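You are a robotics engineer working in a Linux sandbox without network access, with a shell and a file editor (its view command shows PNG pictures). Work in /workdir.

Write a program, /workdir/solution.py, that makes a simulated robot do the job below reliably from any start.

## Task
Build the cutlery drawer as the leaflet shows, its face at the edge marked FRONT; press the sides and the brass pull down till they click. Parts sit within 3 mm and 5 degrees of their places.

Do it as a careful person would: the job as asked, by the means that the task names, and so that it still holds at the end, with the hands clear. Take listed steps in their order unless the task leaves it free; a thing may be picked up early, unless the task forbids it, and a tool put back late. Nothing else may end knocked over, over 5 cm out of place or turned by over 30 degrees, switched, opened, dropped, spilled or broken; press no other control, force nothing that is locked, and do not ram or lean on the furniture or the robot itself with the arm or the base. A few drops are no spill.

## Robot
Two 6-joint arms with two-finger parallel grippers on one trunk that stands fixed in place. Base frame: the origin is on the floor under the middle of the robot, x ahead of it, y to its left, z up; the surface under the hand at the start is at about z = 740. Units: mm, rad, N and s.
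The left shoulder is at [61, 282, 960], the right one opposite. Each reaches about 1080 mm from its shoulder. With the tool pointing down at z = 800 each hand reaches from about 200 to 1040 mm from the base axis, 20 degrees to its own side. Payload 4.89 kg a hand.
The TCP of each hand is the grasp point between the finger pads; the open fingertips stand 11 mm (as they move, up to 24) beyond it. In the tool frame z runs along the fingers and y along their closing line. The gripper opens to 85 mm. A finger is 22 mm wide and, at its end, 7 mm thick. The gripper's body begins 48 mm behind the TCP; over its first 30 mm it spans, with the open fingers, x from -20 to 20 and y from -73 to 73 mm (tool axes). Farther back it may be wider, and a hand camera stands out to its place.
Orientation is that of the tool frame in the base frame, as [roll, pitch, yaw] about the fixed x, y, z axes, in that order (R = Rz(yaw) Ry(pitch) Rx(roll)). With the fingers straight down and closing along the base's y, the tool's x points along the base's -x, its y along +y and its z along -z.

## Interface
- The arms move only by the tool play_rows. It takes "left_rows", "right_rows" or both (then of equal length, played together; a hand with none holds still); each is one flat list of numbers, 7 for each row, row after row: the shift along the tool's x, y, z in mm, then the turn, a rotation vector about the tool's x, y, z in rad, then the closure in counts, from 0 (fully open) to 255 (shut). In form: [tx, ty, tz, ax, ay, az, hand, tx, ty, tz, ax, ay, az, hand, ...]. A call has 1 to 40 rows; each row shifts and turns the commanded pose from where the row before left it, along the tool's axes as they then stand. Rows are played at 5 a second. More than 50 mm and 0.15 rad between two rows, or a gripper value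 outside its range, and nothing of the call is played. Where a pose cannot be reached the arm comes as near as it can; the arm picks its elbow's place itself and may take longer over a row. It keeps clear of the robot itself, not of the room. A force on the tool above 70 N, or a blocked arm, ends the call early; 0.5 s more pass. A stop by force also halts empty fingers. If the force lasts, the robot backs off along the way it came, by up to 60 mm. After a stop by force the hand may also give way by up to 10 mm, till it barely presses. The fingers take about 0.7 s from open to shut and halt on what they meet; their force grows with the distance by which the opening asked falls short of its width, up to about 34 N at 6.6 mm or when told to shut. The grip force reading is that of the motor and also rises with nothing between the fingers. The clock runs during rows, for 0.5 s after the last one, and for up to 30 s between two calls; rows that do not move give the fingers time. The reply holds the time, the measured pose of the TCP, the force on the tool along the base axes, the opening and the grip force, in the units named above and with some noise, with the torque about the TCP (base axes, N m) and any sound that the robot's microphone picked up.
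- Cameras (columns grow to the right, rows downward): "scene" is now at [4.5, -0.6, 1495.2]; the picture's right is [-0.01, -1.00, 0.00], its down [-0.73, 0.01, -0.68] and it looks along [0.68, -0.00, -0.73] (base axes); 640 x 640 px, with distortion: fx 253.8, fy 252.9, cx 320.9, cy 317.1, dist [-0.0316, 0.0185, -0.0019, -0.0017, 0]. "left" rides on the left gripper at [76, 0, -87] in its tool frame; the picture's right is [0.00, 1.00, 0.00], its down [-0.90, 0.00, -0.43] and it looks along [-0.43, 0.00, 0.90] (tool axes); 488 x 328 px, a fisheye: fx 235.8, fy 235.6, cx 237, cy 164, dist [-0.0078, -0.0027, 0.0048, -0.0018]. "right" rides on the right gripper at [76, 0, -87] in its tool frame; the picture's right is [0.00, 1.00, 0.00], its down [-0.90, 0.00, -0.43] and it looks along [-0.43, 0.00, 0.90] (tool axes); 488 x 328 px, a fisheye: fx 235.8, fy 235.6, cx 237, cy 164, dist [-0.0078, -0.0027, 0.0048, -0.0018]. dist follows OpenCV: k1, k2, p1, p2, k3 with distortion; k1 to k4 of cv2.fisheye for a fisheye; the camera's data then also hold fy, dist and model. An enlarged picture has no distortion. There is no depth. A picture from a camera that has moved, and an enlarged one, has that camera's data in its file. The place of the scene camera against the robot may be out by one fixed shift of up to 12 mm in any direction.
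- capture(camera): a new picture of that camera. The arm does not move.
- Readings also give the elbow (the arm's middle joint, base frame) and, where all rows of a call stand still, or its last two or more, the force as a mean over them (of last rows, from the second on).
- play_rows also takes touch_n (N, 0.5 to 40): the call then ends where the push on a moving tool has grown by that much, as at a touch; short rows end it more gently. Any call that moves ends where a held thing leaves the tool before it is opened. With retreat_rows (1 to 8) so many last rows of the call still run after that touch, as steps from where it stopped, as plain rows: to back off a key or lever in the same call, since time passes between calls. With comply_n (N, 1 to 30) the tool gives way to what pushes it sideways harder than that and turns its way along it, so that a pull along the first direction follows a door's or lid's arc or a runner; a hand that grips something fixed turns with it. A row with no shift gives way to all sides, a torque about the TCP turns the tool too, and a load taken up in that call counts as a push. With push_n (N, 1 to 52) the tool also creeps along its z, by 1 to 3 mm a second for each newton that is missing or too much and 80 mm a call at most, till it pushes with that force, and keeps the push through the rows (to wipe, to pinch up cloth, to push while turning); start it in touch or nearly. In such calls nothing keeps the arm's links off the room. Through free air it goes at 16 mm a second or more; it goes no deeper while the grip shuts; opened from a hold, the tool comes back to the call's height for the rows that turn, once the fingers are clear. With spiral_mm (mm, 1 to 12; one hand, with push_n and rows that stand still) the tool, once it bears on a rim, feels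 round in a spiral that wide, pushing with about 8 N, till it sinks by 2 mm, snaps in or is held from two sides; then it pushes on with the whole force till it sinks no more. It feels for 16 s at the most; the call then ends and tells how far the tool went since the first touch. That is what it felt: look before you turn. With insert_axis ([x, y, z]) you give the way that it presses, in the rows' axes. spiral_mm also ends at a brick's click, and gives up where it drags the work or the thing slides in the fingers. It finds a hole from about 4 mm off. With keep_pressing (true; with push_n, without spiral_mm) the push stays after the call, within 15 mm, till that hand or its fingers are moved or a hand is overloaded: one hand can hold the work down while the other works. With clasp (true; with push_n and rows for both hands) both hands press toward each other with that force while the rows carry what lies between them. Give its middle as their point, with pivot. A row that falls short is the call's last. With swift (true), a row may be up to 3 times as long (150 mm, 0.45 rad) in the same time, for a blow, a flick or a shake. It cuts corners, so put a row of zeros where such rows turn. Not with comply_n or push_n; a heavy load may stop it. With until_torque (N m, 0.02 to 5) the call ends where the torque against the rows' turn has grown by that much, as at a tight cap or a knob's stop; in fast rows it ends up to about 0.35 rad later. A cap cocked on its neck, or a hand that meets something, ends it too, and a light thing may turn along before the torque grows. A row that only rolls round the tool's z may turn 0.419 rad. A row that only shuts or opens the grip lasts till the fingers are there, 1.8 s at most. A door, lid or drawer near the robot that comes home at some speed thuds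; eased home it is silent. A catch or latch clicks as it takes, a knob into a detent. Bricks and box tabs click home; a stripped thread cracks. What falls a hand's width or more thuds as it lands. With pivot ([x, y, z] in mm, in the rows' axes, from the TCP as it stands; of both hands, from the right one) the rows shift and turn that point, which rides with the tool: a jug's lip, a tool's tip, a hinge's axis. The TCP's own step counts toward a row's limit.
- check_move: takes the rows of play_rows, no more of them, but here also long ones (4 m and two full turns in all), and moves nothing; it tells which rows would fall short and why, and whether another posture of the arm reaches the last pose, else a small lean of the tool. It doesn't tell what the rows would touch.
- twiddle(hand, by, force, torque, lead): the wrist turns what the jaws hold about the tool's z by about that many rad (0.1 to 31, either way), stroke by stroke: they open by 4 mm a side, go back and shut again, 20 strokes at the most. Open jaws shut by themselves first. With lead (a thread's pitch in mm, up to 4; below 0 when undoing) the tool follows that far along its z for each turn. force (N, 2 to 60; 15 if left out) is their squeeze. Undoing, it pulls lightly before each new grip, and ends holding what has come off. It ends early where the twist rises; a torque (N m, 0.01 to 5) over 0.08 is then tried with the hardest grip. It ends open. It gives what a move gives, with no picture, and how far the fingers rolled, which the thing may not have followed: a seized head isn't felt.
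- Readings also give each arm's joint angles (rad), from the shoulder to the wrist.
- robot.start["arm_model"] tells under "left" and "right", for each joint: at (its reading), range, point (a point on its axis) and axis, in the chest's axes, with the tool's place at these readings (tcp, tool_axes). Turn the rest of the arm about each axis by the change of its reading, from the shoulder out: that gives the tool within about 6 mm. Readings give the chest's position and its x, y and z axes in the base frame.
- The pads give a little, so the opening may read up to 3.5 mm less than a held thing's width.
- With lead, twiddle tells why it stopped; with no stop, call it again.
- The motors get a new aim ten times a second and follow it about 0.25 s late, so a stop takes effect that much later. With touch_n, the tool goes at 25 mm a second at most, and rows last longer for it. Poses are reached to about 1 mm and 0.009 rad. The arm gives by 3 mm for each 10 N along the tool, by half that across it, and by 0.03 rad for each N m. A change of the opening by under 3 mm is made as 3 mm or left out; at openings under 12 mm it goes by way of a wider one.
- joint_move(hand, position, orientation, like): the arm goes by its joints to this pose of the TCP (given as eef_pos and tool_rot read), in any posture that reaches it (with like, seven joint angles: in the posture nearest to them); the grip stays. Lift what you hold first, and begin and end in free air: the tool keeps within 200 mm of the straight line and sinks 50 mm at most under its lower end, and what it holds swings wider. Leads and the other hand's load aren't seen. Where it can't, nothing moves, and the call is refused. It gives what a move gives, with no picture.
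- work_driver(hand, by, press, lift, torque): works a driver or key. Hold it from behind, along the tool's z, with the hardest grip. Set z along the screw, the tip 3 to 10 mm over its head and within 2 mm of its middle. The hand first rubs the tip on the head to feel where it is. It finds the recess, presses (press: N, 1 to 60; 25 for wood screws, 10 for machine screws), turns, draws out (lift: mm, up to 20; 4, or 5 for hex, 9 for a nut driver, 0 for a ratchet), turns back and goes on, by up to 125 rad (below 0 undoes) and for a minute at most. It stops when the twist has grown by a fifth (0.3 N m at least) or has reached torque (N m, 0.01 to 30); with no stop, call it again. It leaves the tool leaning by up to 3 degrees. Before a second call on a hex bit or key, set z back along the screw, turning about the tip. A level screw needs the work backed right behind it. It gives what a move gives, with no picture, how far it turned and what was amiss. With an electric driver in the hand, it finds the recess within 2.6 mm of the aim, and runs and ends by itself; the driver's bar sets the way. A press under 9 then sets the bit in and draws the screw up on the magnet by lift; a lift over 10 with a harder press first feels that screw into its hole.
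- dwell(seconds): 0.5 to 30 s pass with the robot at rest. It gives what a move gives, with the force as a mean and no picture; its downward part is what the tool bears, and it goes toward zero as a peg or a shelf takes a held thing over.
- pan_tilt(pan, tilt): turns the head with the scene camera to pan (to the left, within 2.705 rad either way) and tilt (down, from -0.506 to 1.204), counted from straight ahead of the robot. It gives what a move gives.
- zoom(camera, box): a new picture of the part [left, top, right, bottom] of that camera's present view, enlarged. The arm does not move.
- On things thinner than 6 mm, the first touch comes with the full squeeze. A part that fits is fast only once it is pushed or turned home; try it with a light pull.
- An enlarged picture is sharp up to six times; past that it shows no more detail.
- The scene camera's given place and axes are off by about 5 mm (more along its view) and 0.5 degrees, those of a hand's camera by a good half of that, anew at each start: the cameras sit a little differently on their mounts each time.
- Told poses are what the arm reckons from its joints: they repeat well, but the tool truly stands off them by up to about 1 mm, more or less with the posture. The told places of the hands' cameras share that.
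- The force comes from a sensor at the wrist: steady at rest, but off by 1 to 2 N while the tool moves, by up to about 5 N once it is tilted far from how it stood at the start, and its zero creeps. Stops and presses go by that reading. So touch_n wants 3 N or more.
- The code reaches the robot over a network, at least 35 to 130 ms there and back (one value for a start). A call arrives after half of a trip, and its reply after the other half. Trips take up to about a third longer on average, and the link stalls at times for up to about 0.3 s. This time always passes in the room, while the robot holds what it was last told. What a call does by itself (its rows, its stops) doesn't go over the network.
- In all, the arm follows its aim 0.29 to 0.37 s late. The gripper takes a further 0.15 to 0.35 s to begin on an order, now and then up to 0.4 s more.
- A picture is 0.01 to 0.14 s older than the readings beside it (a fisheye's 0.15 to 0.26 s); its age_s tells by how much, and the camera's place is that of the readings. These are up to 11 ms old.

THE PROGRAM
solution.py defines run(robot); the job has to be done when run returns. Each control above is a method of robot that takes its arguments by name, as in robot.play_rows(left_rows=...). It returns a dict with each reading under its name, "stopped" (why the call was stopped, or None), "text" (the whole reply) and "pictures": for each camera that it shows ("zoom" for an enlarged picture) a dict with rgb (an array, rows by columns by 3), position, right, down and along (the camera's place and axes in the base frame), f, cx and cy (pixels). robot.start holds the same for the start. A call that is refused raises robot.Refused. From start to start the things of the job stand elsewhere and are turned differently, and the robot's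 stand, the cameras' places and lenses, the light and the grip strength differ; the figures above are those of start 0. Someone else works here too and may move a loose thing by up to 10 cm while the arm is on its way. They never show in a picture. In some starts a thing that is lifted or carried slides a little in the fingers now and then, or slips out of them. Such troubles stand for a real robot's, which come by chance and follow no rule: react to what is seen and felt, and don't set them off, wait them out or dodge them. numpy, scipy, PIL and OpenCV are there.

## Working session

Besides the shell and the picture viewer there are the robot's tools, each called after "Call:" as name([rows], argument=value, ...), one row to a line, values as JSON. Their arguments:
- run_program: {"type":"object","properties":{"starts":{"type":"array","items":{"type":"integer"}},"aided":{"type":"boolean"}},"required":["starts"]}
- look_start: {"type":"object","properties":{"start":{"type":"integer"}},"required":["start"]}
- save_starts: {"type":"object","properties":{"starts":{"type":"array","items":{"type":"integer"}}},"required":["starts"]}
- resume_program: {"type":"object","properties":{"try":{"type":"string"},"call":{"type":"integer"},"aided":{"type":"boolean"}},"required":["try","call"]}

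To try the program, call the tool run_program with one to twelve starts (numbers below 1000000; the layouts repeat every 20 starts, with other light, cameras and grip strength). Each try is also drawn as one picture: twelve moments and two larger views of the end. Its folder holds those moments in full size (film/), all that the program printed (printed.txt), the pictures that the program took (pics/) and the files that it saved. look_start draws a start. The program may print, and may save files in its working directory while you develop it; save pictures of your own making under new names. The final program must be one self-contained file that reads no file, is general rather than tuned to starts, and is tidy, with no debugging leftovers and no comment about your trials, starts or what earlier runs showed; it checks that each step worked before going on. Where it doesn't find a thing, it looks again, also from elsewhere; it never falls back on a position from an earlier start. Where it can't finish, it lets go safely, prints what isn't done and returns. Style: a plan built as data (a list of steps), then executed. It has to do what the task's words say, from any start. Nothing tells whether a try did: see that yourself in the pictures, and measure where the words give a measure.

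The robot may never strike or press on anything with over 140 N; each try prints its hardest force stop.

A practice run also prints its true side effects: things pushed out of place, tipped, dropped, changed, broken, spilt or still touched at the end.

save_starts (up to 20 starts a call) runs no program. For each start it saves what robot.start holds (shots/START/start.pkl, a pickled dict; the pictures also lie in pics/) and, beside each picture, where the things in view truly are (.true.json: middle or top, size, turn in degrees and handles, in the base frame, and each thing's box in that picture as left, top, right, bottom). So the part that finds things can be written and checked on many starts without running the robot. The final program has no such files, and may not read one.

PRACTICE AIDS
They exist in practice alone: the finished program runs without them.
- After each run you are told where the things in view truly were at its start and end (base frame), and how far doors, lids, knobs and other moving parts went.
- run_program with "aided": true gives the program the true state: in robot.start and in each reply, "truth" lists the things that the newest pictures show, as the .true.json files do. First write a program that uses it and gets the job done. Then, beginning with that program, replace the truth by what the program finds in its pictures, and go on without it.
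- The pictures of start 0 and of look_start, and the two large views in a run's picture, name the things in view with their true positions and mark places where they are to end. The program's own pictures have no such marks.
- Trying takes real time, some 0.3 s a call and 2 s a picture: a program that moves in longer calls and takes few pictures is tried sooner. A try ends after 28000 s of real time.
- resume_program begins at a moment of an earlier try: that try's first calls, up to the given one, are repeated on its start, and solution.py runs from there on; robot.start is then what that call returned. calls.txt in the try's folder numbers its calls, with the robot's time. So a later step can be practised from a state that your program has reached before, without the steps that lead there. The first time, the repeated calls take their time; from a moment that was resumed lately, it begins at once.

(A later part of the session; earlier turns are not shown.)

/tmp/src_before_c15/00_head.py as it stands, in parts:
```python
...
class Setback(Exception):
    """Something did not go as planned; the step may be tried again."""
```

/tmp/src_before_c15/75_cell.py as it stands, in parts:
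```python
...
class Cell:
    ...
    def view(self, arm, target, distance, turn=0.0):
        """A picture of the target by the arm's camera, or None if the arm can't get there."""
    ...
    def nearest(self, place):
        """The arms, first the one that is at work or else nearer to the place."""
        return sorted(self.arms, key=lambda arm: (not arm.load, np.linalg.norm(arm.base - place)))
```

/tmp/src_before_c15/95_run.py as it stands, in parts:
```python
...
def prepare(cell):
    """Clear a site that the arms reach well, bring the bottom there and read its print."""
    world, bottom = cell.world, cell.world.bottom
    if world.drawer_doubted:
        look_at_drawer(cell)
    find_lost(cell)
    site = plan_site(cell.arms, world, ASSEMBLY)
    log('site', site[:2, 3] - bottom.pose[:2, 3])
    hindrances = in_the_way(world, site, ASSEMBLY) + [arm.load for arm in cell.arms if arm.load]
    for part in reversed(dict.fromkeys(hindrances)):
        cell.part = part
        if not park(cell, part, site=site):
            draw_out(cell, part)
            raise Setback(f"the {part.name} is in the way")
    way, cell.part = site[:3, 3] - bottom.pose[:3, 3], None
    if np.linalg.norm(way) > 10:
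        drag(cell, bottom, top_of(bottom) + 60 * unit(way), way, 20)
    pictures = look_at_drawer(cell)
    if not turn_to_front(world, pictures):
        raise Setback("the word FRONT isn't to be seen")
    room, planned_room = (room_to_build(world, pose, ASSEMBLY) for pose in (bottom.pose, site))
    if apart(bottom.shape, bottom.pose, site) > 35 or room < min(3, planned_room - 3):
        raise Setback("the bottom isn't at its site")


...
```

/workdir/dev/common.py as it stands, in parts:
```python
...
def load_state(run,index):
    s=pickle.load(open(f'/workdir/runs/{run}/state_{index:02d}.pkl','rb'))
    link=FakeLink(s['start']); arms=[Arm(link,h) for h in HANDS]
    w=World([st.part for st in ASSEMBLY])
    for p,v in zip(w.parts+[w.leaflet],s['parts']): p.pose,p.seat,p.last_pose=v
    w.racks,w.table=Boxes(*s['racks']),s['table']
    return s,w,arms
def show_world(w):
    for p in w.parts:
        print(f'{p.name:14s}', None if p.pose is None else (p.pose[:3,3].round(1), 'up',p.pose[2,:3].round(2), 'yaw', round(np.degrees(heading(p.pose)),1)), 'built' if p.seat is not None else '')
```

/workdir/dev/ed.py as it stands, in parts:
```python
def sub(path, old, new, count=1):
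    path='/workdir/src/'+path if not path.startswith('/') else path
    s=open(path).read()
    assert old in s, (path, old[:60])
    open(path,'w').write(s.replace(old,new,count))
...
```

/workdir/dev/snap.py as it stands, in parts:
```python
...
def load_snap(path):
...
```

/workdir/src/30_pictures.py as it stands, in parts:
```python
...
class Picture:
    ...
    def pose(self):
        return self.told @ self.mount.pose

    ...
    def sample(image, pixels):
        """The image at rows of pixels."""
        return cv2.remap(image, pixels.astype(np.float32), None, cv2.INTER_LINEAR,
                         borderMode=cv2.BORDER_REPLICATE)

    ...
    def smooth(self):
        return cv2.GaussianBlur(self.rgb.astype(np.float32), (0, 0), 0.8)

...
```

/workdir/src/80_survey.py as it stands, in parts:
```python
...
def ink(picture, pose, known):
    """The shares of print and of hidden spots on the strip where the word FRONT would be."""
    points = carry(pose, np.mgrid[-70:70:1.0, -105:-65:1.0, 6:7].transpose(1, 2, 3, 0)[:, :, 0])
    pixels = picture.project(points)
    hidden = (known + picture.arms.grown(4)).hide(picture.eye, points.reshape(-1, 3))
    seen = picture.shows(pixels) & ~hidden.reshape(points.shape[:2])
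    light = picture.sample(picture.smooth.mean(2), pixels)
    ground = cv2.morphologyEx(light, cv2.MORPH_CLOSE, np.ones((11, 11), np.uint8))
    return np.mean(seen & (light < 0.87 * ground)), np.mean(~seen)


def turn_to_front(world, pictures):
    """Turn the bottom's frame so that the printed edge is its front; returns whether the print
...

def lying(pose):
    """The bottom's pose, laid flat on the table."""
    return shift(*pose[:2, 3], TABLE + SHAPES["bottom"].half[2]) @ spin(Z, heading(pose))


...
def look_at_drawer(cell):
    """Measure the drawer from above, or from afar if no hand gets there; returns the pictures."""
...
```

```bash
cd /workdir && cp -r src /tmp/src_before_c16 && cat dev/ed.py && python3 - <<'EOF'
exec(open('dev/ed.py').read())
sub('80_survey.py','''    light = picture.sample(picture.smooth.mean(2), pixels)
    ground = cv2.morphologyEx(light, cv2.MORPH_CLOSE, np.ones((11, 11), np.uint8))
    return np.mean(seen & (light < 0.87 * ground)), np.mean(~seen)
''','''    blue = picture.sample(picture.smooth[..., 2], pixels)
    ground = cv2.morphologyEx(blue, cv2.MORPH_CLOSE, np.ones((11, 11), np.uint8))
    return np.mean(seen & (blue < 0.92 * ground)), np.mean(~seen)
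''')
sub('80_survey.py','''def lying(pose):''','''def read_front(cell, pictures):
    """Read the bottom's print in the pictures, or else in closer ones from other sides."""
    place = cell.world.bottom.pose[:3, 3]
    views = (cell.view(arm, place, 230, turn) for arm in cell.nearest(place) for turn in (1, -1))
    if not any(turn_to_front(cell.world, [picture])
               for picture in itertools.chain(pictures, filter(None, views))):
        raise Setback("the word FRONT isn't to be seen")


def lying(pose):''')
sub('95_run.py','''    pictures = look_at_drawer(cell)
    if not turn_to_front(world, pictures):
        raise Setback("the word FRONT isn't to be seen")
''','''    read_front(cell, look_at_drawer(cell))
''')
EOF
grep -n "STEP\|SETBACK\|TESTDROP" runs/044_start53/log.txt | tail -50; cat src/70_planning.py
```

```text
def sub(path, old, new, count=1):
    path='/workdir/src/'+path if not path.startswith('/') else path
    s=open(path).read()
    assert old in s, (path, old[:60])
    open(path,'w').write(s.replace(old,new,count))
def between(path, first, last, new):
    """replace from the text `first` up to (not including) the text `last` (None = end)"""
    path='/workdir/src/'+path if not path.startswith('/') else path
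    s=open(path).read(); a=s.index(first); b=s.index(last,a+1) if last else len(s)
    open(path,'w').write(s[:a]+new+s[b:])
1:STEP 0 #0 
3:STEP 1 #29 
8:STEP 2 #39 left side
17:   TESTDROP left side [849.42 178.22 884.  ] opening 0.0
18:SETBACK the left side slipped out of the left hand
57:STEP 3 #105 right side
92:STEP 4 #155 inner front
116:STEP 5 #187 back
125:   TESTDROP back [ 713.45 -263.57  873.9 ] opening 0.0
126:SETBACK the back slipped out of the right hand
161:STEP 6 #248 cross divider
184:STEP 7 #279 long divider
207:STEP 8 #315 long divider
230:STEP 9 #347 long divider
239:   TESTDROP long divider [837.35 308.64 852.6 ] opening 0.0
240:SETBACK the long divider slipped out of the left hand
276:STEP 10 #416 short divider
286:   TESTDROP short divider [704.82  84.31 864.7 ] opening 0.0
287:SETBACK the short divider slipped out of the left hand
301:SETBACK the left hand got no hold of the short divider
311:SETBACK the left hand got no hold of the short divider
327:SETBACK the left hand got no hold of the short divider
337:SETBACK the left hand got no hold of the short divider
353:SETBACK the left hand got no hold of the short divider
363:SETBACK the left hand got no hold of the short divider
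364:STEP 16 #527 
# ---------------------------------------------------------------------------------------------
# Planning of grasps, ways and places
# ---------------------------------------------------------------------------------------------

WIDEST_GRASP = 70.0
GRASP_DEPTHS = (32.0, 24.0, 17.0, 13.5)
GRASP_TILTS = (0.0, -0.17, 0.17, -0.35, 0.35, -0.52, 0.52, -0.7, 0.7)
GRASP_OFFSETS = (0.0, -20.0, 20.0, -40.0, 40.0, -70.0, 70.0)
LEAST_SLOPE, GOOD_SLOPE = 0.3, 0.7
TRAVEL_MARGIN = 20.0


@dataclass
class Grasp:
    """The tool's pose in the part's frame, the width held and the opening to come with."""
    tool: np.ndarray
    width: float
    opening: int
    cost: float


@lru_cache(maxsize=None)
def grasps(name, axis, sign):
    """The grasps that come at the shape along one of its axes, the firmest first."""
    shape, found = SHAPES[name], []
    inward = sign * np.eye(3)[axis]
    for centre, half in zip(shape.holds.centres, shape.holds.halves):
        deepest = 2 * half[axis] - 2
        depths = sorted({min(depth, deepest) for depth in GRASP_DEPTHS})
        for closing, flip in itertools.product({0, 1, 2} - {axis}, (1, -1)):
            width, across = 2 * half[closing], flip * np.eye(3)[closing]
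            along = np.cross(across, inward)
            frame = np.eye(4)
            frame[:3] = np.column_stack([along, across, inward, centre - half[axis] * inward])
            for depth, tilt, offset in itertools.product(depths, GRASP_TILTS, GRASP_OFFSETS):
                if width > WIDEST_GRASP or abs(offset) > max(abs(half @ along) - 25, 0):
                    continue
                tip = shift(offset + depth / 2 * np.tan(tilt), 0, depth - 11 * abs(np.sin(tilt)))
                tool = frame @ tip @ spin(Y, tilt) @ shift(z=-tip_reach(width))
                cost = (6 * abs(tilt) + abs(offset + centre @ along) / 14
                        + abs(centre @ across) / 20 + (depths[-1] - depth) / 7)
                found.append(Grasp(tool, width, int(width + (18 if width > 15 else 14)), cost))
                found.append(Grasp(tool, width, int(width + 8), cost + 1.5))
    return sorted(found, key=lambda grasp: grasp.cost)


def grasps_from_above(part):
    """The grasps along those of the part's axes that slope enough, the firmest first."""
    found = (grasps(part.name, axis, -np.sign(slope))
             for axis, slope in enumerate(part.pose[2, :3]) if abs(slope) > LEAST_SLOPE)
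    return sorted(sum(found, []), key=lambda grasp: grasp.cost)


def raised(pose, height):
    return shift(z=height) @ pose


def clearance(boxes, obstacles):
    return min(boxes.gap(obstacles), boxes.lowest() - TABLE)


def free_height(boxes, obstacles, margin):
    """How far the boxes have to rise to be clear of the obstacles."""
    return next((height for height in np.arange(margin, 200.0, 2.0)
                 if boxes.at(shift(z=height)).gap(obstacles) >= margin), 200.0)


def holder(arms, part):
    return next((arm for arm in arms if arm.load is part), None)


class Spot:
    """A pose at which a part is to be taken or let go, with the obstacles there."""

    def __init__(self, shape, pose, obstacles):
        self.pose, self.own, self.obstacles = pose, shape.boxes.at(pose), obstacles
        self.lift = free_height(self.own, obstacles, 6.0) + 12
        self.least_slope = GOOD_SLOPE if np.abs(pose[2, :3]).max() > 0.97 else LEAST_SLOPE

    def cost(self, arm, grasp):
        """What it costs the arm to use this grasp here; infinite if it can't."""
        tool, strain = self.pose @ grasp.tool, 0.0
        slope = -tool[2, 2]
        for pose in (tool, raised(tool, self.lift), tool @ shift(z=-60)):
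            posture = arm.posture(pose)
            strain = max(strain, posture.strain)
            if slope < self.least_slope or not posture.easy:
                return np.inf
        gripper, links = gripper_boxes(grasp.opening), arm.posture(tool).boxes().grown(12)
        fingers = (gripper + gripper_boxes(round(grasp.width))).at(tool)
        if gripper.at(tool).gap(self.own) < 1 or (fingers + links).lowest() < TABLE + 1:
            return np.inf
        hand = joined(gripper.at(tool @ shift(z=-back)) for back in (0, 20, 45))
        room = (hand + links).gap(self.obstacles, 6.0)
        if room < 1.2:
            return np.inf
        return strain + max(0, 6 - room) / 2 + 25 * max(0, GOOD_SLOPE - slope)


@dataclass
class Transfer:
    """Which arm holds a part, how, and the pose at which it takes it or lets go of it."""
    arm: Arm
    grasp: Grasp
    goal: np.ndarray
    cost: float


def ways_to_hold(arms, obstacles, part):
    """The ways to take the part where it is, the firmest first; or the way it is held."""
    arm = holder(arms, part)
    if arm:
        yield Transfer(arm, replace(arm.grasp, tool=inverse(arm.hold), cost=0.0), part.pose, 0.0)
        return
    spot = Spot(part.shape, part.pose, obstacles)
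    for grasp, arm in itertools.product(grasps_from_above(part), arms):
        cost = grasp.cost + spot.cost(arm, grasp)
        if np.isfinite(cost):
            yield Transfer(arm, grasp, part.pose, cost)


def ways_to_seat(arms, obstacles, name, goal):
    """The ways to hold a part at its goal, or at a pose that is alike."""
    for turn in SHAPES[name].symmetries:
        yield from ways_to_hold(arms, obstacles, Part(name, goal @ turn))


def plan_transfer(arms, world, part, goal, holds=None):
    """The best way to take the part to the goal, or to a pose that is alike; or None."""
    obstacles = world.obstacles(without=[part])
    spots = [Spot(part.shape, goal @ turn, obstacles) for turn in part.shape.symmetries]
    best = Transfer(None, None, None, np.inf)
    for hold in ways_to_hold(arms, obstacles, part) if holds is None else holds:
        arm, grasp = hold.arm, hold.grasp
        if grasp.cost > best.cost:
            break
        for spot in spots:
            turns = [arm.posture(pose @ grasp.tool).turn for pose in (part.pose, spot.pose)]
            cost = hold.cost + spot.cost(arm, grasp) + 0.15 * abs(turns[1] - turns[0])
            if cost < best.cost:
                best = Transfer(arm, grasp, spot.pose, cost)
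    return best if best.arm else None


def varied(holds, count):
    """The best of the holds, but only one for each place and slant of a hand."""
    chosen = {}
    for hold in sorted(holds, key=lambda hold: hold.cost):
        tool = hold.grasp.tool
        mark = *np.rint(tool[:3, :3].ravel() * 2), *np.rint(tool[:3, 3] @ tool[:3, :2] / 15)
        chosen.setdefault((hold.arm.side, *mark), hold)
    return list(chosen.values())[:count]


def plan_meeting(world, part, giver, taker):
    """A pose of the part above the table at which both hands can hold it; None if there is none."""
    tools = giver.grasp.tool, taker.grasp.tool
    across = unit(carry(tools[1], -240 * Z) - carry(tools[0], -240 * Z))
    down = tools[0][:3, 2] + tools[1][:3, 2] - 0.1 * tools[0][:3, 0]
    ahead = unit(np.cross(down, across))
    frame = np.eye(4)
    frame[:3, :3] = np.column_stack([ahead, across, np.cross(ahead, across)])
    facing = spin(Z, np.pi * (giver.arm.sign > 0)) @ inverse(frame)
    obstacles = world.obstacles(without=[part])
    leans = sorted(itertools.product((0, -0.4, 0.4), (0, -0.4, 0.4), (0, -0.4, 0.4, -0.8, 0.8)),
                   key=np.linalg.norm)
    for height, lean, ahead in itertools.product((140, 190, 250), leans, (170, 90)):
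        pose = make_pose((world.table[0, 0] + ahead, 0, TABLE + height), lean) @ facing
        sides = []
        for hold in (giver, taker):
            poses = [pose @ hold.grasp.tool @ shift(z=-back) for back in (0, 110)]
            postures = [hold.arm.posture(tool) for tool in poses]
            if all(posture.easy and posture.strain < 0.5 for posture in postures):
                sides.append((joined(gripper_boxes(hold.grasp.opening).at(tool) for tool in poses),
                              joined(posture.boxes() for posture in postures)))
        if len(sides) == 2 and sides[0][1].gap(sides[1][1]) > 30 and clearance(
                joined([*sides[0], *sides[1], part.shape.boxes.at(pose)]), obstacles) > 30:
            return pose
    return None


def plan_handover(arms, world, part, goal):
    """How one hand takes the part, where it passes it on, and how the other seats it; or None."""
    obstacles = world.obstacles(without=[part])
    pairs = itertools.product(varied(ways_to_hold(arms, obstacles, part), 60),
                              varied(ways_to_seat(arms, obstacles, part.name, goal), 60))
    tried = 0
    for giver, taker in sorted(pairs, key=lambda pair: pair[0].cost + pair[1].cost):
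        hands = (joined(gripper_boxes(hold.grasp.opening).at(hold.grasp.tool @ shift(z=-back))
                        for back in (0, 25, 50)) for hold in (giver, taker))
        if giver.arm is not taker.arm and tried < 30 and Boxes.gap(*hands, 13.0) > 12:
            meeting, tried = plan_meeting(world, part, giver, taker), tried + 1
            if meeting is not None:
                return giver, meeting, taker
    return None


def finished_drawer(steps):
    return SHAPES["bottom"].boxes + joined(SHAPES[step.part].boxes.at(step.seat) for step in steps)


def reach_to_spare(arm, name, pose, lift):
    """The arm's spare reach with the tool pointing down at the part's top, lifted."""
    return arm.posture(look_down(pose[:3, 3] + (SHAPES[name].half[2] + lift) * Z)).spare


def swept(boxes, start, goal):
    """The boxes at several points of a straight push from the start to the goal."""
    return joined(boxes.at(moved_to(start, place))
                  for place in np.linspace(start[:3, 3], goal[:3, 3], 5))


def in_the_way(world, site, steps):
    """The loose parts that would hinder the bottom's way to the site or the work there."""
    path = swept(world.bottom.shape.boxes, world.bottom.pose, site)
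    drawer = finished_drawer(steps).at(site)
    return [part for part in world.loose if not world.racked(part)
            and (part.boxes().gap(path) < 12 or part.boxes().gap(drawer, 80) < 50)]


def room_to_build(world, site, steps):
    """How far the finished drawer would stay from the racks and the leaflet."""
    return finished_drawer(steps).at(site).gap(world.obstacles(without=world.parts))


def rehearse(arms, world, site, steps):
    """The cost of all transfers with the bottom at the site."""
    world, total = world.imagined(), 0.0
    for part in in_the_way(world, site, steps):
        part.pose = None
    world.set_drawer(site)
    for step in steps:
        part, goal = world.next_part(step.part), site @ step.seat
        if not any(ways_to_seat(arms, world.obstacles(without=[part]), part.name, goal)):
            total += 100
        elif part.pose is not None:
            transfer = plan_transfer(arms, world, part, goal)
            total += min(transfer.cost if transfer else np.inf, 20 if world.racked(part) else 8)
        part.pose, part.seat = goal, step.seat
    return total


def plan_site(arms, world, steps):
    """Where on the table the arms can best build the drawer."""
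    start, finished, bottom = world.bottom.pose, finished_drawer(steps), world.bottom.shape.boxes
    movable = [part for part in world.loose if not world.racked(part)]
    fixed = world.obstacles(without=[world.bottom, *movable])
    room = min(bottom.at(start).gap(fixed) - 2, 10)
    fetchers = {part.name: [arm for arm in arms if reach_to_spare(arm, part.name, part.pose, 0) > 0]
                for part in world.loose if part not in movable}
    options = []
    for dx, dy in itertools.product(range(48, -300, -12), range(-120, 121, 20)):
        site = shift(dx, dy) @ start
        overhang = world.table[0, 0] - bottom.at(site).corners()[..., 0].min()
        if (dx or dy) and (overhang > 15 or swept(bottom, start, site).gap(fixed) < room):
            continue
        spares = np.array([max(reach_to_spare(arm, step.part, site @ step.seat, 70)
                               for arm in fetchers.get(step.part) or arms) for step in steps])
        cost = (np.sum(np.maximum(25 - spares, 0) ** 2) / 600 + max(0, overhang + 75) ** 2 / 1300
                + max(0, 40 - finished.at(site).gap(fixed)) / 8 + np.hypot(dx, dy) / 100
                + max(0, 16 - room_to_build(world, site, steps))
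                + 2 * bool(dx or dy) + 3 * len(in_the_way(world, site, steps)))
        options.append((cost, site))
    options.sort(key=lambda option: option[0])
    best, least = start, np.inf
    for cost, site in options[:40:2]:
        if cost > options[0][0] + (least - 20) / 4 + 1:
            break
        total = cost + rehearse(arms, world, site, steps)
        if total < least:
            best, least = site, total
    return best


def plan_parking(arms, world, part, keep_clear, onward=None):
    """A transfer that sets the part down, as it stands, at a free spot; if an onward goal is
    given, at one from which it can be taken there."""
    obstacles = world.obstacles(without=[part])
    holds = varied(ways_to_hold(arms, obstacles, part), 40)
    holds.sort(key=lambda hold: hold.grasp.cost)
    arm = holder(arms, part)
    rest = moved_to(squared(POINT_DOWN @ arm.hold if arm else part.pose), (0, 0, 0))
    rest = spin(Z, heading(part.pose) - heading(rest)) @ rest
    rest = raised(rest, TABLE - part.shape.boxes.at(rest).lowest())
    topples = part.shape.hull.at(rest).lowest() > TABLE + 1
    seatings = holds if onward is None else list(ways_to_seat(arms, obstacles, part.name, onward))
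    if not holds or not seatings or (topples and onward is not None):
        return None
    bases = [np.array([arm.base[:2] for arm in {way.arm for way in ways}])
             for ways in (holds, seatings)]
    spots = []
    for x, y in itertools.product(range(440, 960, 25), range(-700, 701, 35)):
        remoteness = max(np.linalg.norm(group - (x, y), axis=1).min() for group in bases)
        cost = np.linalg.norm(part.pose[:2, 3] - (x, y)) + 2 * max(0, remoteness - 750)
        if remoteness < 950:
            spots += [(cost + 30 * abs(turn), x, y, turn) for turn in np.arange(-3, 5) * np.pi / 4]

    def leads_on(pose):
        holds_there = ways_to_hold(arms, obstacles, Part(part.name, pose))
        return plan_transfer(arms, world, part, onward, holds_there) is not None

    taken = obstacles + keep_clear
    for margin in (65.0, 40.0, 25.0):
        poses = (shift(x, y) @ spin(Z, turn) @ rest for _, x, y, turn in sorted(spots))
        free = (pose for pose in poses for boxes in [part.shape.hull.at(pose)]
                if world.on_table(boxes, 25) and boxes.gap(taken, margin) == margin)
        for pose in itertools.islice(free, 0, 180, 3):
            transfer = plan_transfer(arms, world, part, pose, holds)
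            if transfer and (onward is None or leads_on(transfer.goal)):
                return transfer
    return None


def toward_base(arm, place):
    return unit((arm.base - place) * (1, 1, 0))


def leaning_out(arm, place, lean, turn, aside=0.0):
    """The tool at a place, pointing down but for leans away from the arm's base and aside."""
    outward = -toward_base(arm, place)
    tool = look_down((0, 0, 0), np.arctan2(outward[1], outward[0]) + turn)
    return moved_to(make_pose(turn=lean * np.cross(outward, Z) + aside * outward) @ tool, place)


def viewpoint(arm, target, distance, turn, obstacles):
    """A pose of the tool, well above the table, from which its camera looks at the target."""
    moving = arm.moving() if arm.load else gripper_boxes(FULL_OPENING)
    for lean in np.arange(0, 0.85, 0.05):
        pose = leaning_out(arm, target, lean, turn)
        pose = moved_to(pose, 2 * target - carry(pose @ CAMERA_MOUNT, distance * Z))
        pose = raised(pose, max(0, TABLE + 138 - moving.at(pose).lowest()))
        if arm.posture(pose).easy and moving.at(pose).gap(obstacles) > 25:
            return pose
    return None


def plan_fingertip(arms, places, obstacles, dragged):
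    """An arm and a pose that sets its shut fingertips on the first of the places, with room to
    carry them on to the others and what is dragged along; None if there is none."""
    options = []
    for arm, lean, aside, turn in itertools.product(
            arms, np.arange(10) / 10, (0, -0.3, 0.3), np.arange(-4, 8) * np.pi / 6):
        pose = leaning_out(arm, places[0], lean, turn, aside) @ shift(z=-tip_reach(0))
        pose = raised(pose, places[0][2] - gripper_boxes(0)[:4].at(pose).lowest())
        poses = [shift(*(place - places[0])) @ pose for place in places]
        postures = [arm.posture(raised(pose, height)) for pose in poses for height in (-15, 30)]
        if all(posture.easy for posture in postures):
            hands = [gripper_boxes(0).at(raised(pose, 6)) for pose in poses]
            room = min(joined([*hands, postures[0].boxes().grown(8)]).gap(obstacles, 6.0),
                       hands[0].gap(dragged), hands[0][4:].lowest() - TABLE - 14)
            cost = (8 * np.hypot(lean, aside) + max(posture.strain for posture in postures) - room
                    + 0.1 * abs(postures[0].turn - arm.posture(arm.pose).turn)
                    + np.linalg.norm(arm.pose[:3, 3] - places[0]) / 400)
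            options += [(cost, arm, pose)] if room > 0 else []
    return min(options, key=lambda option: option[0])[1:] if options else None


def top_of(part):
    """The point of the part's upper face that lies over its middle."""
    above = part.pose[:3, 3] + 500 * Z
    return above - part.shape.hull.at(part.pose).depths(above, -Z[None]) * Z


def behind(part, way):
    """A spot on the table from which fingertips that go this way sweep the part along."""
    far = part.pose[:3, 3] - 500 * unit(way)
    rim = far + part.shape.hull.at(part.pose).depths(far, unit(way)[None]) * unit(way)
    return np.r_[(rim - 24 * unit(way))[:2], TABLE]


def plan_drag(arms, world, part):
    """A place for the fingertips, behind the part or else on it, and a way from there that brings
    it to where it is easier to take; or None.  The part should brush little and go along its
    length, and not the way it has snagged."""
    obstacles, half, options = world.obstacles(without=[part]), part.shape.half, []
    points = carry(part.pose, np.mgrid[-1:1:21j, -1:1:5j, -1:1:5j].reshape(3, -1).T * half)
    core = part.shape.hull.grown(-half / 2)

    def brushing(way):
        return np.mean([obstacles.grown(margin).contain(points + way) for margin in (-3, 3, 12)])

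    def cost_at(pose):
        holds = ways_to_hold(arms, obstacles.grown(8), Part(part.name, pose))
        return min((hold.cost for hold in itertools.islice(holds, 8)), default=np.inf)

    for angle, length in itertools.product(np.arange(12) * np.pi / 6, (50, 90, 140)):
        way = length * spin(Z, heading(part.pose) + angle)[:3, 0]
        goal = shift(*way) @ part.pose
        brushed = [brushing(share * way) for share in np.linspace(0, 1, 8)]
        if (world.on_table(core.at(goal), 45) and max(brushed) < brushed[0] + 0.02
                and all(unit(way) @ snag < 0.8 for snag in part.snags)):
            effort = length * (0.01 + 0.2 * np.mean(brushed)) + 20 * brushed[0] * abs(np.sin(angle))
            cost = cost_at(goal) + effort
            options += [(cost, behind(part, way), way + 10 * unit(way)),
                        (cost + 4, top_of(part), way)]
    present = cost_at(part.pose)
    options.sort(key=lambda option: option[0])
    return next(((place, way) for cost, place, way in options if cost < present and plan_fingertip(
        arms, np.linspace(place, place + way, 6), obstacles, part.boxes())), None)


def within_reach(arm, pose):
    """The pose, drawn toward the arm's base till the arm reaches it."""
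    for distance in range(0, 400, 10):
        nearer = shift(*(distance * toward_base(arm, pose[:3, 3]))) @ pose
        if arm.posture(nearer).spare > 8:
            return nearer
    return pose


def plan_route(arm, goal, obstacles):
    """Poses to go through to the goal, low but clear of the obstacles; None if there are none."""
    start, moving = arm.aim, arm.moving()
    ends = [(end[:3, 3], max(clearance(moving.at(end), obstacles), 0)) for end in (start, goal)]

    def free(pose):
        posture = arm.posture(pose)
        wanted = min(gap - 1 + max(0, np.linalg.norm(pose[:3, 3] - place) - 60) / 4
                     for place, gap in ends)
        return (posture.feasible and posture.boxes().gap(obstacles) > 10
                and clearance(moving.at(pose), obstacles) >= min(wanted, TRAVEL_MARGIN))

    def passable(corners):
        ways = (arm.way(first, second, 25.0, 0.12) for first, second in zip(corners, corners[1:]))
        return all(free(pose) for way in ways for pose in way)

    def routes():
        yield [goal]
        heights = np.arange(min(start[2, 3], goal[2, 3]), 1150, 12.0)
        overheads = [[within_reach(arm, raised(end, max(0, height - end[2, 3])))
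                      for end in (start, goal)] for height in heights]
        for first, last in overheads:
            way = arm.way(first, last)
            middle = way[len(way) // 2]
            yield [first, last, goal]
            yield [first, shift(*(100 * toward_base(arm, middle[:3, 3]))) @ middle, last, goal]
        random = np.random.default_rng(0)
        for first, last in random.choice(overheads + [[start, goal]], 150):
            turned, moved = random.choice([first, *arm.way(first, last)], 2)
            detour = moved_to(turned, moved[:3, 3] + random.uniform((-200, -200, 0), 200))
            yield [first, detour, last, goal]

    return next((corners for corners in routes() if passable([start, *corners])), None)
```

```bash
cd /workdir && sed -n 276,340p runs/044_start53/log.txt | cut -c1-200; cat dev/t_show.py; ls runs/044_start53/snap_4[3-9]*
```

```text
STEP 10 #416 short divider
[795s #416 cpu171] build_in short divider
[795s #416 cpu171] pick  short divider
   scores (np.float64(0.81), np.float64(0.81))
   confirm [-0.7  1.   0.  -0.   0.  -3.5] err None
   scores (np.float64(0.81), np.float64(0.73))
   confirm [ 0.1  0.   0.   0.   0.  -1.9] err None
transfer left 1.2139170807296857
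[815s #429 cpu172] insert left short divider 
   call 430 play_rows |  | heard thud
   TESTDROP short divider [704.82  84.31 864.7 ] opening 0.0
SETBACK the short divider slipped out of the left hand
[819s #431 cpu172] get_clear
[819s #431 cpu172] build_in short divider
[819s #431 cpu172] find short divider
[819s #431 cpu172] look_for short divider 
   found [None, (np.float64(0.22), -15), (np.float64(0.85), 86)]
   at [746.   205.17 745.01] up [0. 1. 0.] err None
[823s #436 cpu184] park short divider
[823s #436 cpu207] hand_over short divider   
[823s #436 cpu207] pick  short divider
   scores (np.float64(0.86), np.float64(0.86))
   confirm [-0.1  0.  -0.1  0.  -0.1  0. ] err None
   scores (np.float64(0.87), np.float64(0.84))
   confirm [ 0.2  0.   0.1 -0.   0.1 -0. ] err None
SETBACK the left hand got no hold of the short divider
[865s #447 cpu207] get_clear
[868s #449 cpu207] build_in short divider
[868s #449 cpu207] park short divider
[868s #449 cpu229] hand_over short divider   
[868s #449 cpu229] pick  short divider
   scores (np.float64(0.86), np.float64(0.86))
   confirm [-0.3  0.  -0.1 -0.   0.1 -0. ] err None
   scores (np.float64(0.89), np.float64(0.86))
   confirm [ 0.  0.  0. -0. -0.  0.] err None
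SETBACK the left hand got no hold of the short divider
[897s #458 cpu229] get_clear
[902s #461 cpu229] get_clear
[905s #462 cpu229] build_in short divider
   drawer 0.69
[911s #465 cpu230] find short divider
[911s #465 cpu230] look_for short divider 
   found [(np.float64(0.88), 114), (np.float64(0.27), -4), (np.float64(0.88), 114)]
   at [745.71 205.47 744.79] up [ 0.01  1.   -0.  ] err None
[921s #471 cpu242] park short divider
[921s #471 cpu265] hand_over short divider   
[921s #471 cpu265] pick  short divider
   scores (np.float64(0.86), np.float64(0.86))
   confirm [-0.4  0.   0.   0.   1.5  0. ] err None
   scores (np.float64(0.89), np.float64(0.85))
   confirm [-0.   0.  -0.1  0.   0.   0. ] err None
SETBACK the left hand got no hold of the short divider
[962s #481 cpu266] get_clear
[966s #483 cpu266] build_in short divider
[966s #483 cpu266] park short divider
[966s #483 cpu288] hand_over short divider   
[966s #483 cpu288] pick  short divider
   scores (np.float64(0.85), np.float64(0.85))
   confirm [-0.   0.  -0.1 -0.  -0.1 -0. ] err None
   scores (np.float64(0.88), np.float64(0.86))
   confirm [ 0.   0.  -0.1 -0.  -0.4 -0. ] err None
SETBACK the left hand got no hold of the short divider
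[997s #494 cpu289] get_clear
[1000s #496 cpu289] get_clear
[1005s #498 cpu289] build_in short divider
# montage of the pictures of find-snaps: RUN:CALL[:i,j]
exec(open('/workdir/dev/snap.py').read())
ims=[]
for a in sys.argv[1:]:
    r,n,*idx=a.split(':')
    d,w,part,pics=load_snap(f'{r}:{n}')
    for i in (map(int,idx[0].split(',')) if idx else [1]):
        im=np.ascontiguousarray(overlay(w,part,pics[i],1,False) if part.pose is not None else pics[i].rgb)
        s=480/max(im.shape[:2]); im=cv2.resize(im,None,fx=s,fy=s); o=np.zeros((480,480,3),np.uint8); o[:im.shape[0],:im.shape[1]]=im[:480,:480]
        cv2.putText(o,f'{r[-7:]}:{n}:{i}',(4,16),0,0.55,(255,255,0),2); ims.append(o)
while len(ims)%3: ims.append(np.zeros((480,480,3),np.uint8))
cv2.imwrite('/workdir/pics/v.png',np.vstack([np.hstack(ims[i:i+3]) for i in range(0,len(ims),3)])[...,::-1])
runs/044_start53/snap_436_find.pkl
runs/044_start53/snap_440_confirm.pkl
runs/044_start53/snap_443_confirm.pkl
runs/044_start53/snap_452_confirm.pkl
runs/044_start53/snap_455_confirm.pkl
runs/044_start53/snap_471_find.pkl
runs/044_start53/snap_475_confirm.pkl
runs/044_start53/snap_478_confirm.pkl
runs/044_start53/snap_487_confirm.pkl
runs/044_start53/snap_490_confirm.pkl
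```

```bash
cd /workdir && cat src/60_world.py src/75_cell.py
```

```text
# ---------------------------------------------------------------------------------------------
# What is known of the things on the table
# ---------------------------------------------------------------------------------------------

RACK_FLOOR, RACK_HEIGHT = 10.0, 22.0


def seat(name, x, y, foot=12.0, yaw=0.0):
    """A part's pose in the bottom's frame: x to the right, y away from the edge marked FRONT."""
    return shift(x, y, foot - 6 + SHAPES[name].half[2]) @ spin(Z, yaw)


@dataclass(eq=False)
class Part:
    """A thing with its pose, None while that isn't known, its seat once it is built in, and the
    directions in which it wouldn't be dragged."""
    name: str
    pose: np.ndarray = None
    seat: np.ndarray = None
    last_pose: np.ndarray = None
    snags: tuple = ()

    @property
    def shape(self):
        return SHAPES[self.name]

    def boxes(self):
        return self.shape.boxes.at(self.pose)

    def lose(self):
        self.last_pose, self.pose, self.seat = self.pose, None, None


def joined(boxes):
    return sum(boxes, Boxes())


def upright(shape, pose):
    """Of the poses that leave the shape alike, the one whose z points most upward."""
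    return max((pose @ turn for turn in shape.symmetries), key=lambda alike: round(alike[2, 2], 1))


def squared(pose):
    """The pose, turned so that the axis that is nearest to the upright is truly upright."""
    axis = pose[:3, np.abs(pose[2, :3]).argmax()]
    turn = np.cross(axis * np.sign(axis[2]), Z)
    return moved_to(spin(unit(turn), np.arcsin(np.linalg.norm(turn))) @ pose, pose[:3, 3])


def nearest_alike(shape, pose, other):
    """Of the poses that leave the shape alike, the one nearest to the other."""
    likes = (pose @ turn for turn in shape.symmetries)
    return min(likes, key=lambda alike: apart(shape, alike, other))


def apart(shape, pose, other):
    """How far the shape's corners move, at the most, from one pose to the other."""
    corners = shape.hull.corners()[0]
    return np.linalg.norm(carry(pose, corners) - carry(other, corners), axis=1).max()


def rack_slot(shape, pose):
    """The piece of rack under a part that stands in one."""
    foot = pose[2, 3] - shape.half[2] - TABLE
    if abs(pose[2, 2]) < 0.999 or abs(foot - RACK_FLOOR) > 3.5 or shape.half[1] > 10:
        return Boxes()
    length, width = min(shape.half[0] + 5, 66), shape.half[1] + 8
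    slot = Boxes.spans((-length, length, -width, width, 0, RACK_HEIGHT))
    return slot.at(shift(*pose[:2, 3], TABLE) @ spin(Z, heading(pose)))


class World:
    """The parts, the leaflet, the racks and the table's extent."""

    def __init__(self, names):
        self.bottom, self.leaflet = Part("bottom", seat=np.eye(4)), Part("leaflet")
        self.parts = [self.bottom] + [Part(name) for name in names]
        self.racks, self.drawer_doubted = Boxes(), False
        self.table = np.array([[400.0, -650.0], [1300.0, 650.0]])

    @property
    def built(self):
        return [part for part in self.parts if part.seat is not None]

    @property
    def loose(self):
        return [part for part in self.parts if part.seat is None and part.pose is not None]

    def next_part(self, name):
        """A part of this name that isn't built in yet."""
        return next(part for part in self.parts if part.name == name and part.seat is None)

    def solids(self, without=()):
        """The boxes of the parts and the leaflet."""
        boxes = joined(part.boxes() for part in self.parts
                       if part.pose is not None and part not in without)
        if self.leaflet.pose is None or self.leaflet in without:
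            return boxes
        foot = self.leaflet.pose @ shift(z=-self.leaflet.shape.half[2])
        prop = Boxes.spans((-215, 215, 80, 220, 0, 110)).at(
            shift(*foot[:3, 3]) @ spin(Z, heading(foot)))
        return boxes + self.leaflet.boxes().grown(10) + prop

    def edges(self, without=()):
        return sum((part.shape.edges.at(part.pose) for part in self.parts
                    if part.pose is not None and part not in without), self.bottom.shape.edges[:0])

    def obstacles(self, without=()):
        return self.solids(without) + self.racks

    def racked(self, part):
        slot = rack_slot(part.shape, part.pose)
        return len(slot) > 0 and slot.grown(-6).gap(self.racks) < 0

    def on_table(self, boxes, margin):
        return within(self.table + [[margin], [-margin]], boxes.corners()).all()

    def settled(self, shape, pose):
        """The pose, set squarely on the table or in a rack if it nearly is, and never too low."""
        square, corners = squared(pose), shape.boxes.at(pose).corners()
        rests = [shift(z=TABLE + floor - shape.hull.at(square).lowest()) @ square
                 for floor in (0, RACK_FLOOR)]
        rest = min(rests, key=lambda rest: apart(shape, rest, pose))
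        if apart(shape, rest, pose) < 5.5:
            return rest
        return shift(z=np.max(TABLE - corners[within(self.table, corners), 2], initial=0)) @ pose

    def accept(self, part, finding, least):
        """Note a finding that scores well enough; returns whether the part's pose is known."""
        if finding and finding.score >= least:
            part.pose = upright(part.shape, self.settled(part.shape, finding.pose))
        return part.pose is not None

    def around(self, place, distance):
        """The region of the table that lies round a place."""
        return np.clip(place[:2] + [[-distance], [distance]], *self.table)

    def set_drawer(self, pose):
        for part in self.built:
            part.pose = pose @ part.seat

    def drawer(self, colours=TINTS):
        """The built parts of these colours, as one shape without the edges in its joints."""
        shape = copy.copy(self.bottom.shape)
        parts = [part for part in self.built if part.shape.colour in colours]
        solids = [part.shape.boxes.at(part.seat) for part in parts]
        shape.boxes, shape.edges = joined(solids), shape.edges[:0]
        for index, part in enumerate(parts):
            edges = part.shape.edges.at(part.seat)
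            others = joined(solids[:index] + solids[index + 1:]).grown(1.5)
            shape.edges += edges[~others.contain(edges.points)]
        return shape

    def imagined(self):
        """A copy to try plans in."""
        other = copy.copy(self)
        other.parts = [copy.copy(part) for part in self.parts]
        other.bottom = other.parts[0]
        return other


# ---------------------------------------------------------------------------------------------
# The robot in its surroundings
# ---------------------------------------------------------------------------------------------

HAND_MOUNT = (1.8, 1.8, 4.5, 0.004, 0.004, 0.004)
SCENE_MOUNT = (10.0, 10.0, 12.0, 0.01, 0.01, 0.01)
HAND_DRIFT = (0.4, 0.5, 0.7, 0.002, 0.002, 0.0015)
SCENE_DRIFT = (1.5, 1.5, 2.0, 0.0005, 0.0005, 0.002)
REST_PLACE = np.array([420.0, 680.0, 1030.0])


def surroundings(place, radius):
    return place + radius * np.array([X, -X, Y, -Y])


class Cell:
    """The arms, the cameras, what is known of the table, and the part that is being dealt with."""

    def __init__(self, robot, names):
        self.link, self.world = Link(robot), World(names)
        self.arms = [Arm(self.link, side) for side in HANDS]
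        self.mounts = {side: Estimate(np.eye(4), HAND_MOUNT) for side in HANDS}
        self.mounts["scene"] = Estimate(np.eye(4), SCENE_MOUNT)
        self.first_pictures, self.part = {}, None
        self.overview = self.picture(robot.start["pictures"]["scene"], "scene")

    @property
    def clicked(self):
        """Whether a part that isn't counted as built in yet has clicked home."""
        return self.link.latched > sum(bool(part.shape.catches) for part in self.world.built)

    def other(self, arm):
        return self.arms[1 - self.arms.index(arm)]

    def picture(self, data, camera):
        arms = joined(arm.boxes(JOINT_CAPS) for arm in self.arms)
        picture = Picture(data, self.mounts[camera], arms, self.first_pictures.get(camera))
        self.first_pictures.setdefault(camera, picture)
        return picture

    def capture(self, arm):
        reply = self.link.call("capture", camera=arm.side)
        return self.picture(reply["pictures"][arm.side], arm.side)

    def zoom(self, camera, view, points):
        """An enlarged picture of the part of the camera's view that shows the points."""
        pixels = view.project(points)
        low, high = pixels.min(0), pixels.max(0)
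        size = np.clip((high - low).max() + 6, view.size.max() / 7, view.size.min())
        corner = np.clip((low + high - size) / 2, 0, view.size - size)
        box = [int(value) for value in (*corner, *(corner + size))]
        reply = self.link.call("zoom", camera=camera, box=box)
        return self.picture(reply["pictures"]["zoom"], camera)

    def from_afar(self, place, radius):
        """The scene camera's picture of what lies within the radius of a place."""
        return self.zoom("scene", self.overview, surroundings(place, radius))

    def close_ups(self, arm, part, from_afar=()):
        """The hand's picture of the part, enlarged too if that is small.  Where the scene camera's
        picture of some parts is added, both cameras get mounts that may be fitted to agree."""
        pictures = [self.capture(arm)]
        corners = part.shape.hull.at(part.pose).grown(12).corners()[0]
        if np.ptp(pictures[0].project(corners), axis=0).max() < 220:
            pictures.append(self.zoom(arm.side, pictures[0], corners))
        if from_afar:
            mount = Estimate(self.mounts[arm.side].pose, HAND_DRIFT)
            for picture in pictures:
                picture.mount = mount
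            corners = joined(each.boxes() for each in from_afar).grown(15).corners()
            pictures.append(self.zoom("scene", self.overview, corners.reshape(-1, 3)))
            pictures[-1].mount = Estimate(self.mounts["scene"].pose, SCENE_DRIFT)
        return pictures

    def route(self, arm, goal):
        obstacles = self.world.obstacles(without=[arm.load]) + self.other(arm).boxes()
        return plan_route(arm, goal, obstacles)

    def travel(self, arm, goal):
        """Move the arm, with its load, clear of all that is known."""
        route = self.route(arm, goal)
        if route is None:
            raise Setback(f"the {arm.side} hand has no clear way")
        arm.move(*route)

    def rest(self, arm):
        """Take the arm out of the way."""
        pose = look_down(REST_PLACE * (1, arm.sign, 1))
        if np.linalg.norm(arm.pose[:3, 3] - pose[:3, 3]) > 20:
            self.travel(arm, pose)

    def engage(self, arm):
        """Leave the table to this arm."""
        self.rest(self.other(arm))

    def view(self, arm, target, distance, turn=0.0):
        """A picture of the target by the arm's camera, or None if the arm can't get there."""
        pose = viewpoint(arm, target, distance, turn, self.world.obstacles(without=[arm.load]))
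        if pose is None or self.other(arm).load:
            return None
        self.engage(arm)
        route = self.route(arm, pose)
        if route is None:
            return None
        arm.move(*route)
        if not arm.load:
            arm.set_opening(FULL_OPENING)
        return self.capture(arm)

    def nearest(self, place):
        """The arms, first the one that is at work or else nearer to the place."""
        return sorted(self.arms, key=lambda arm: (not arm.load, np.linalg.norm(arm.base - place)))
```

```bash
cd /workdir && export OMP_NUM_THREADS=1 OPENBLAS_NUM_THREADS=1 && sed -n 440,449p runs/044_start53/calls.txt | cut -c1-420; python3 dev/t_show.py 044_start53:436:0,1,2 044_start53:443:0,1,2
```

```text
440 858.5 s zoom
441 860.2 s play_rows
442 860.3 s capture
443 860.4 s zoom
444 861.6 s play_rows
445 862.9 s play_rows
446 864.0 s play_rows
447 865.2 s play_rows
448 867.1 s play_rows
449 868.5 s play_rows
```

View /workdir/pics/v.png

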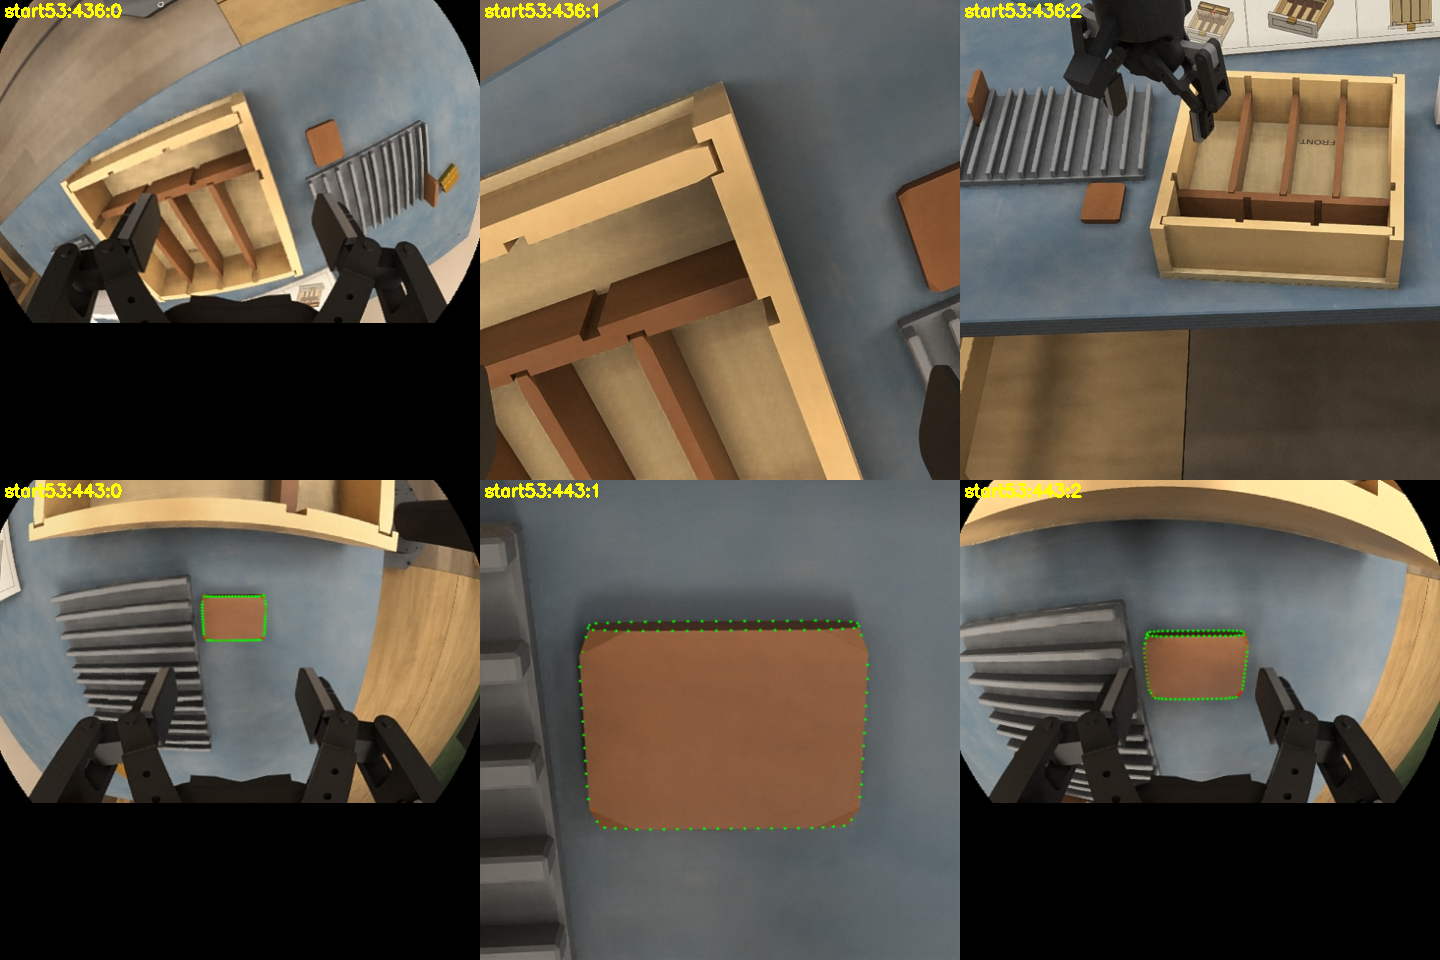

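```bash
cd /workdir && export OMP_NUM_THREADS=1 OPENBLAS_NUM_THREADS=1 && cat > /tmp/t.py <<'EOF'
exec(open('/workdir/dev/snap.py').read())
d,w,part,pics=load_snap('044_start53:443')
show_world(w)
for c,a,h in zip(w.racks.centres,w.racks.axes,w.racks.halves): print(c.round(0),a[:,0].round(2),h)
print(d['tools'])
s,w,arms=load_state('044_start53',1); show_world(w)
EOF
python3 /tmp/t.py; sed -n 1,8p runs/044_start53/log.txt
```

```text
bottom         (array([749.3, -11.3, 746. ]), 'up', array([0., 0., 1.]), 'yaw', np.float64(83.2)) built
left side      (array([ 734.8, -133.4,  786. ]), 'up', array([0., 0., 1.]), 'yaw', np.float64(173.2)) built
right side     (array([763.9, 110.9, 786. ]), 'up', array([0., 0., 1.]), 'yaw', np.float64(173.2)) built
inner front    (array([871.5, -25.8, 786. ]), 'up', array([0., 0., 1.]), 'yaw', np.float64(83.2)) built
back           (array([627.2,   3.3, 786. ]), 'up', array([0., 0., 1.]), 'yaw', np.float64(83.2)) built
cross divider  (array([691.8,  -4.4, 774.5]), 'up', array([0., 0., 1.]), 'yaw', np.float64(83.2)) built
long divider   (array([774.8, -72.7, 774.5]), 'up', array([0., 0., 1.]), 'yaw', np.float64(173.2)) built
long divider   (array([781.6, -15.1, 774.5]), 'up', array([0., 0., 1.]), 'yaw', np.float64(173.2)) built
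long divider   (array([788.5,  42.5, 774.5]), 'up', array([0., 0., 1.]), 'yaw', np.float64(173.2)) built
short divider  (array([746.1, 205. , 744. ]), 'up', array([ 0.,  1., -0.]), 'yaw', np.float64(177.2)) 
short divider  (array([912.5, 372.8, 772.5]), 'up', array([-0.,  0.,  1.]), 'yaw', np.float64(179.8)) 
face           (array([ 869.7, -346.2,  797.5]), 'up', array([0., 0., 1.]), 'yaw', np.float64(-90.3)) 
pull           (array([948.2, 456.7, 748. ]), 'up', array([-0.,  0.,  1.]), 'yaw', np.float64(-65.6)) 
till           (array([1013.4, -411.6,  751. ]), 'up', array([-0.,  0.,  1.]), 'yaw', np.float64(64.5)) 
[865. 218. 751.] [ 1. -0.  0.] [66. 15. 11.]
[864. 174. 751.] [ 1. -0.  0.] [66. 15. 11.]
[864. 154. 751.] [ 1. -0.  0.] [66. 15. 11.]
[ 774. -346.  751.] [-0. -1.  0.] [66. 14. 11.]
[ 754. -346.  751.] [-0. -1.  0.] [66. 14. 11.]
[ 734. -346.  751.] [-0. -1.  0.] [66. 14. 11.]
[ 714. -346.  751.] [-0. -1.  0.] [66. 14. 11.]
[ 819. -346.  751.] [-0. -1.  0.] [66. 14. 11.]
[865. 259. 751.] [ 1. -0.  0.] [66. 12. 11.]
[865. 296. 751.] [-1.  0.  0.] [66. 12. 11.]
[865. 334. 751.] [ 1. -0.  0.] [66. 12. 11.]
[820. 373. 751.] [1. 0. 0.] [35.2 12.  11. ]
[911. 372. 751.] [-1.  0.  0.] [35.2 12.  11. ]
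[ 868. -346.  751.] [-0.01 -1.    0.  ] [66.  17.5 11. ]
[array([[ -0.05,  -1.  ,  -0.01, 746.1 ],
       [ -1.  ,   0.05,  -0.  , 205.2 ],
       [  0.  ,   0.01,  -1.  , 779.2 ],
       [  0.  ,   0.  ,   0.  ,   1.  ]]), array([[  -1.  ,   -0.  ,    0.01,  420.7 ],
       [  -0.  ,    1.  ,   -0.  , -680.4 ],
       [  -0.01,   -0.  ,   -1.  , 1030.4 ],
       [   0.  ,    0.  ,    0.  ,    1.  ]])]
bottom         (array([803.8, -12.6, 746. ]), 'up', array([-0.,  0.,  1.]), 'yaw', np.float64(83.3)) built
left side      (array([864.7, 217.9, 784. ]), 'up', array([-0., -0.,  1.]), 'yaw', np.float64(-0.2)) 
right side     (array([864.2, 173.9, 784. ]), 'up', array([-0.,  0.,  1.]), 'yaw', np.float64(-0.3)) 
inner front    (array([ 774.2, -345.8,  784. ]), 'up', array([ 0., -0.,  1.]), 'yaw', np.float64(-90.2)) 
back           (array([ 819. , -345.9,  784. ]), 'up', array([ 0., -0.,  1.]), 'yaw', np.float64(-90.1)) 
cross divider  (array([ 650.1, -299. ,  762.5]), 'up', array([-0., -0.,  1.]), 'yaw', np.float64(-61.9)) 
long divider   (array([864.8, 258.6, 772.5]), 'up', array([-0.,  0.,  1.]), 'yaw', np.float64(-0.2)) 
long divider   (array([865.1, 296.4, 772.5]), 'up', array([ 0., -0.,  1.]), 'yaw', np.float64(179.8)) 
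long divider   (array([865.5, 334.4, 772.5]), 'up', array([ 0., -0.,  1.]), 'yaw', np.float64(-0.1)) 
short divider  (array([819.6, 372.6, 772.5]), 'up', array([ 0., -0.,  1.]), 'yaw', np.float64(0.0)) 
short divider  (array([910.8, 372.1, 772.5]), 'up', array([-0., -0.,  1.]), 'yaw', np.float64(179.8)) 
face           (array([ 868.2, -345.7,  797.5]), 'up', array([0., 0., 1.]), 'yaw', np.float64(-90.3)) 
pull           (array([947.8, 456.6, 748. ]), 'up', array([-0.,  0.,  1.]), 'yaw', np.float64(-65.3)) 
till           (array([1013.4, -411.6,  751. ]), 'up', array([-0.,  0.,  1.]), 'yaw', np.float64(64.5)) 
STEP 0 #0 
[0s #0 cpu0] survey
STEP 1 #29 
[52s #29 cpu25] prepare
site [-60.   0.]
[52s #29 cpu29] drag bottom   
   drawer 0.91
STEP 2 #39 left side
```

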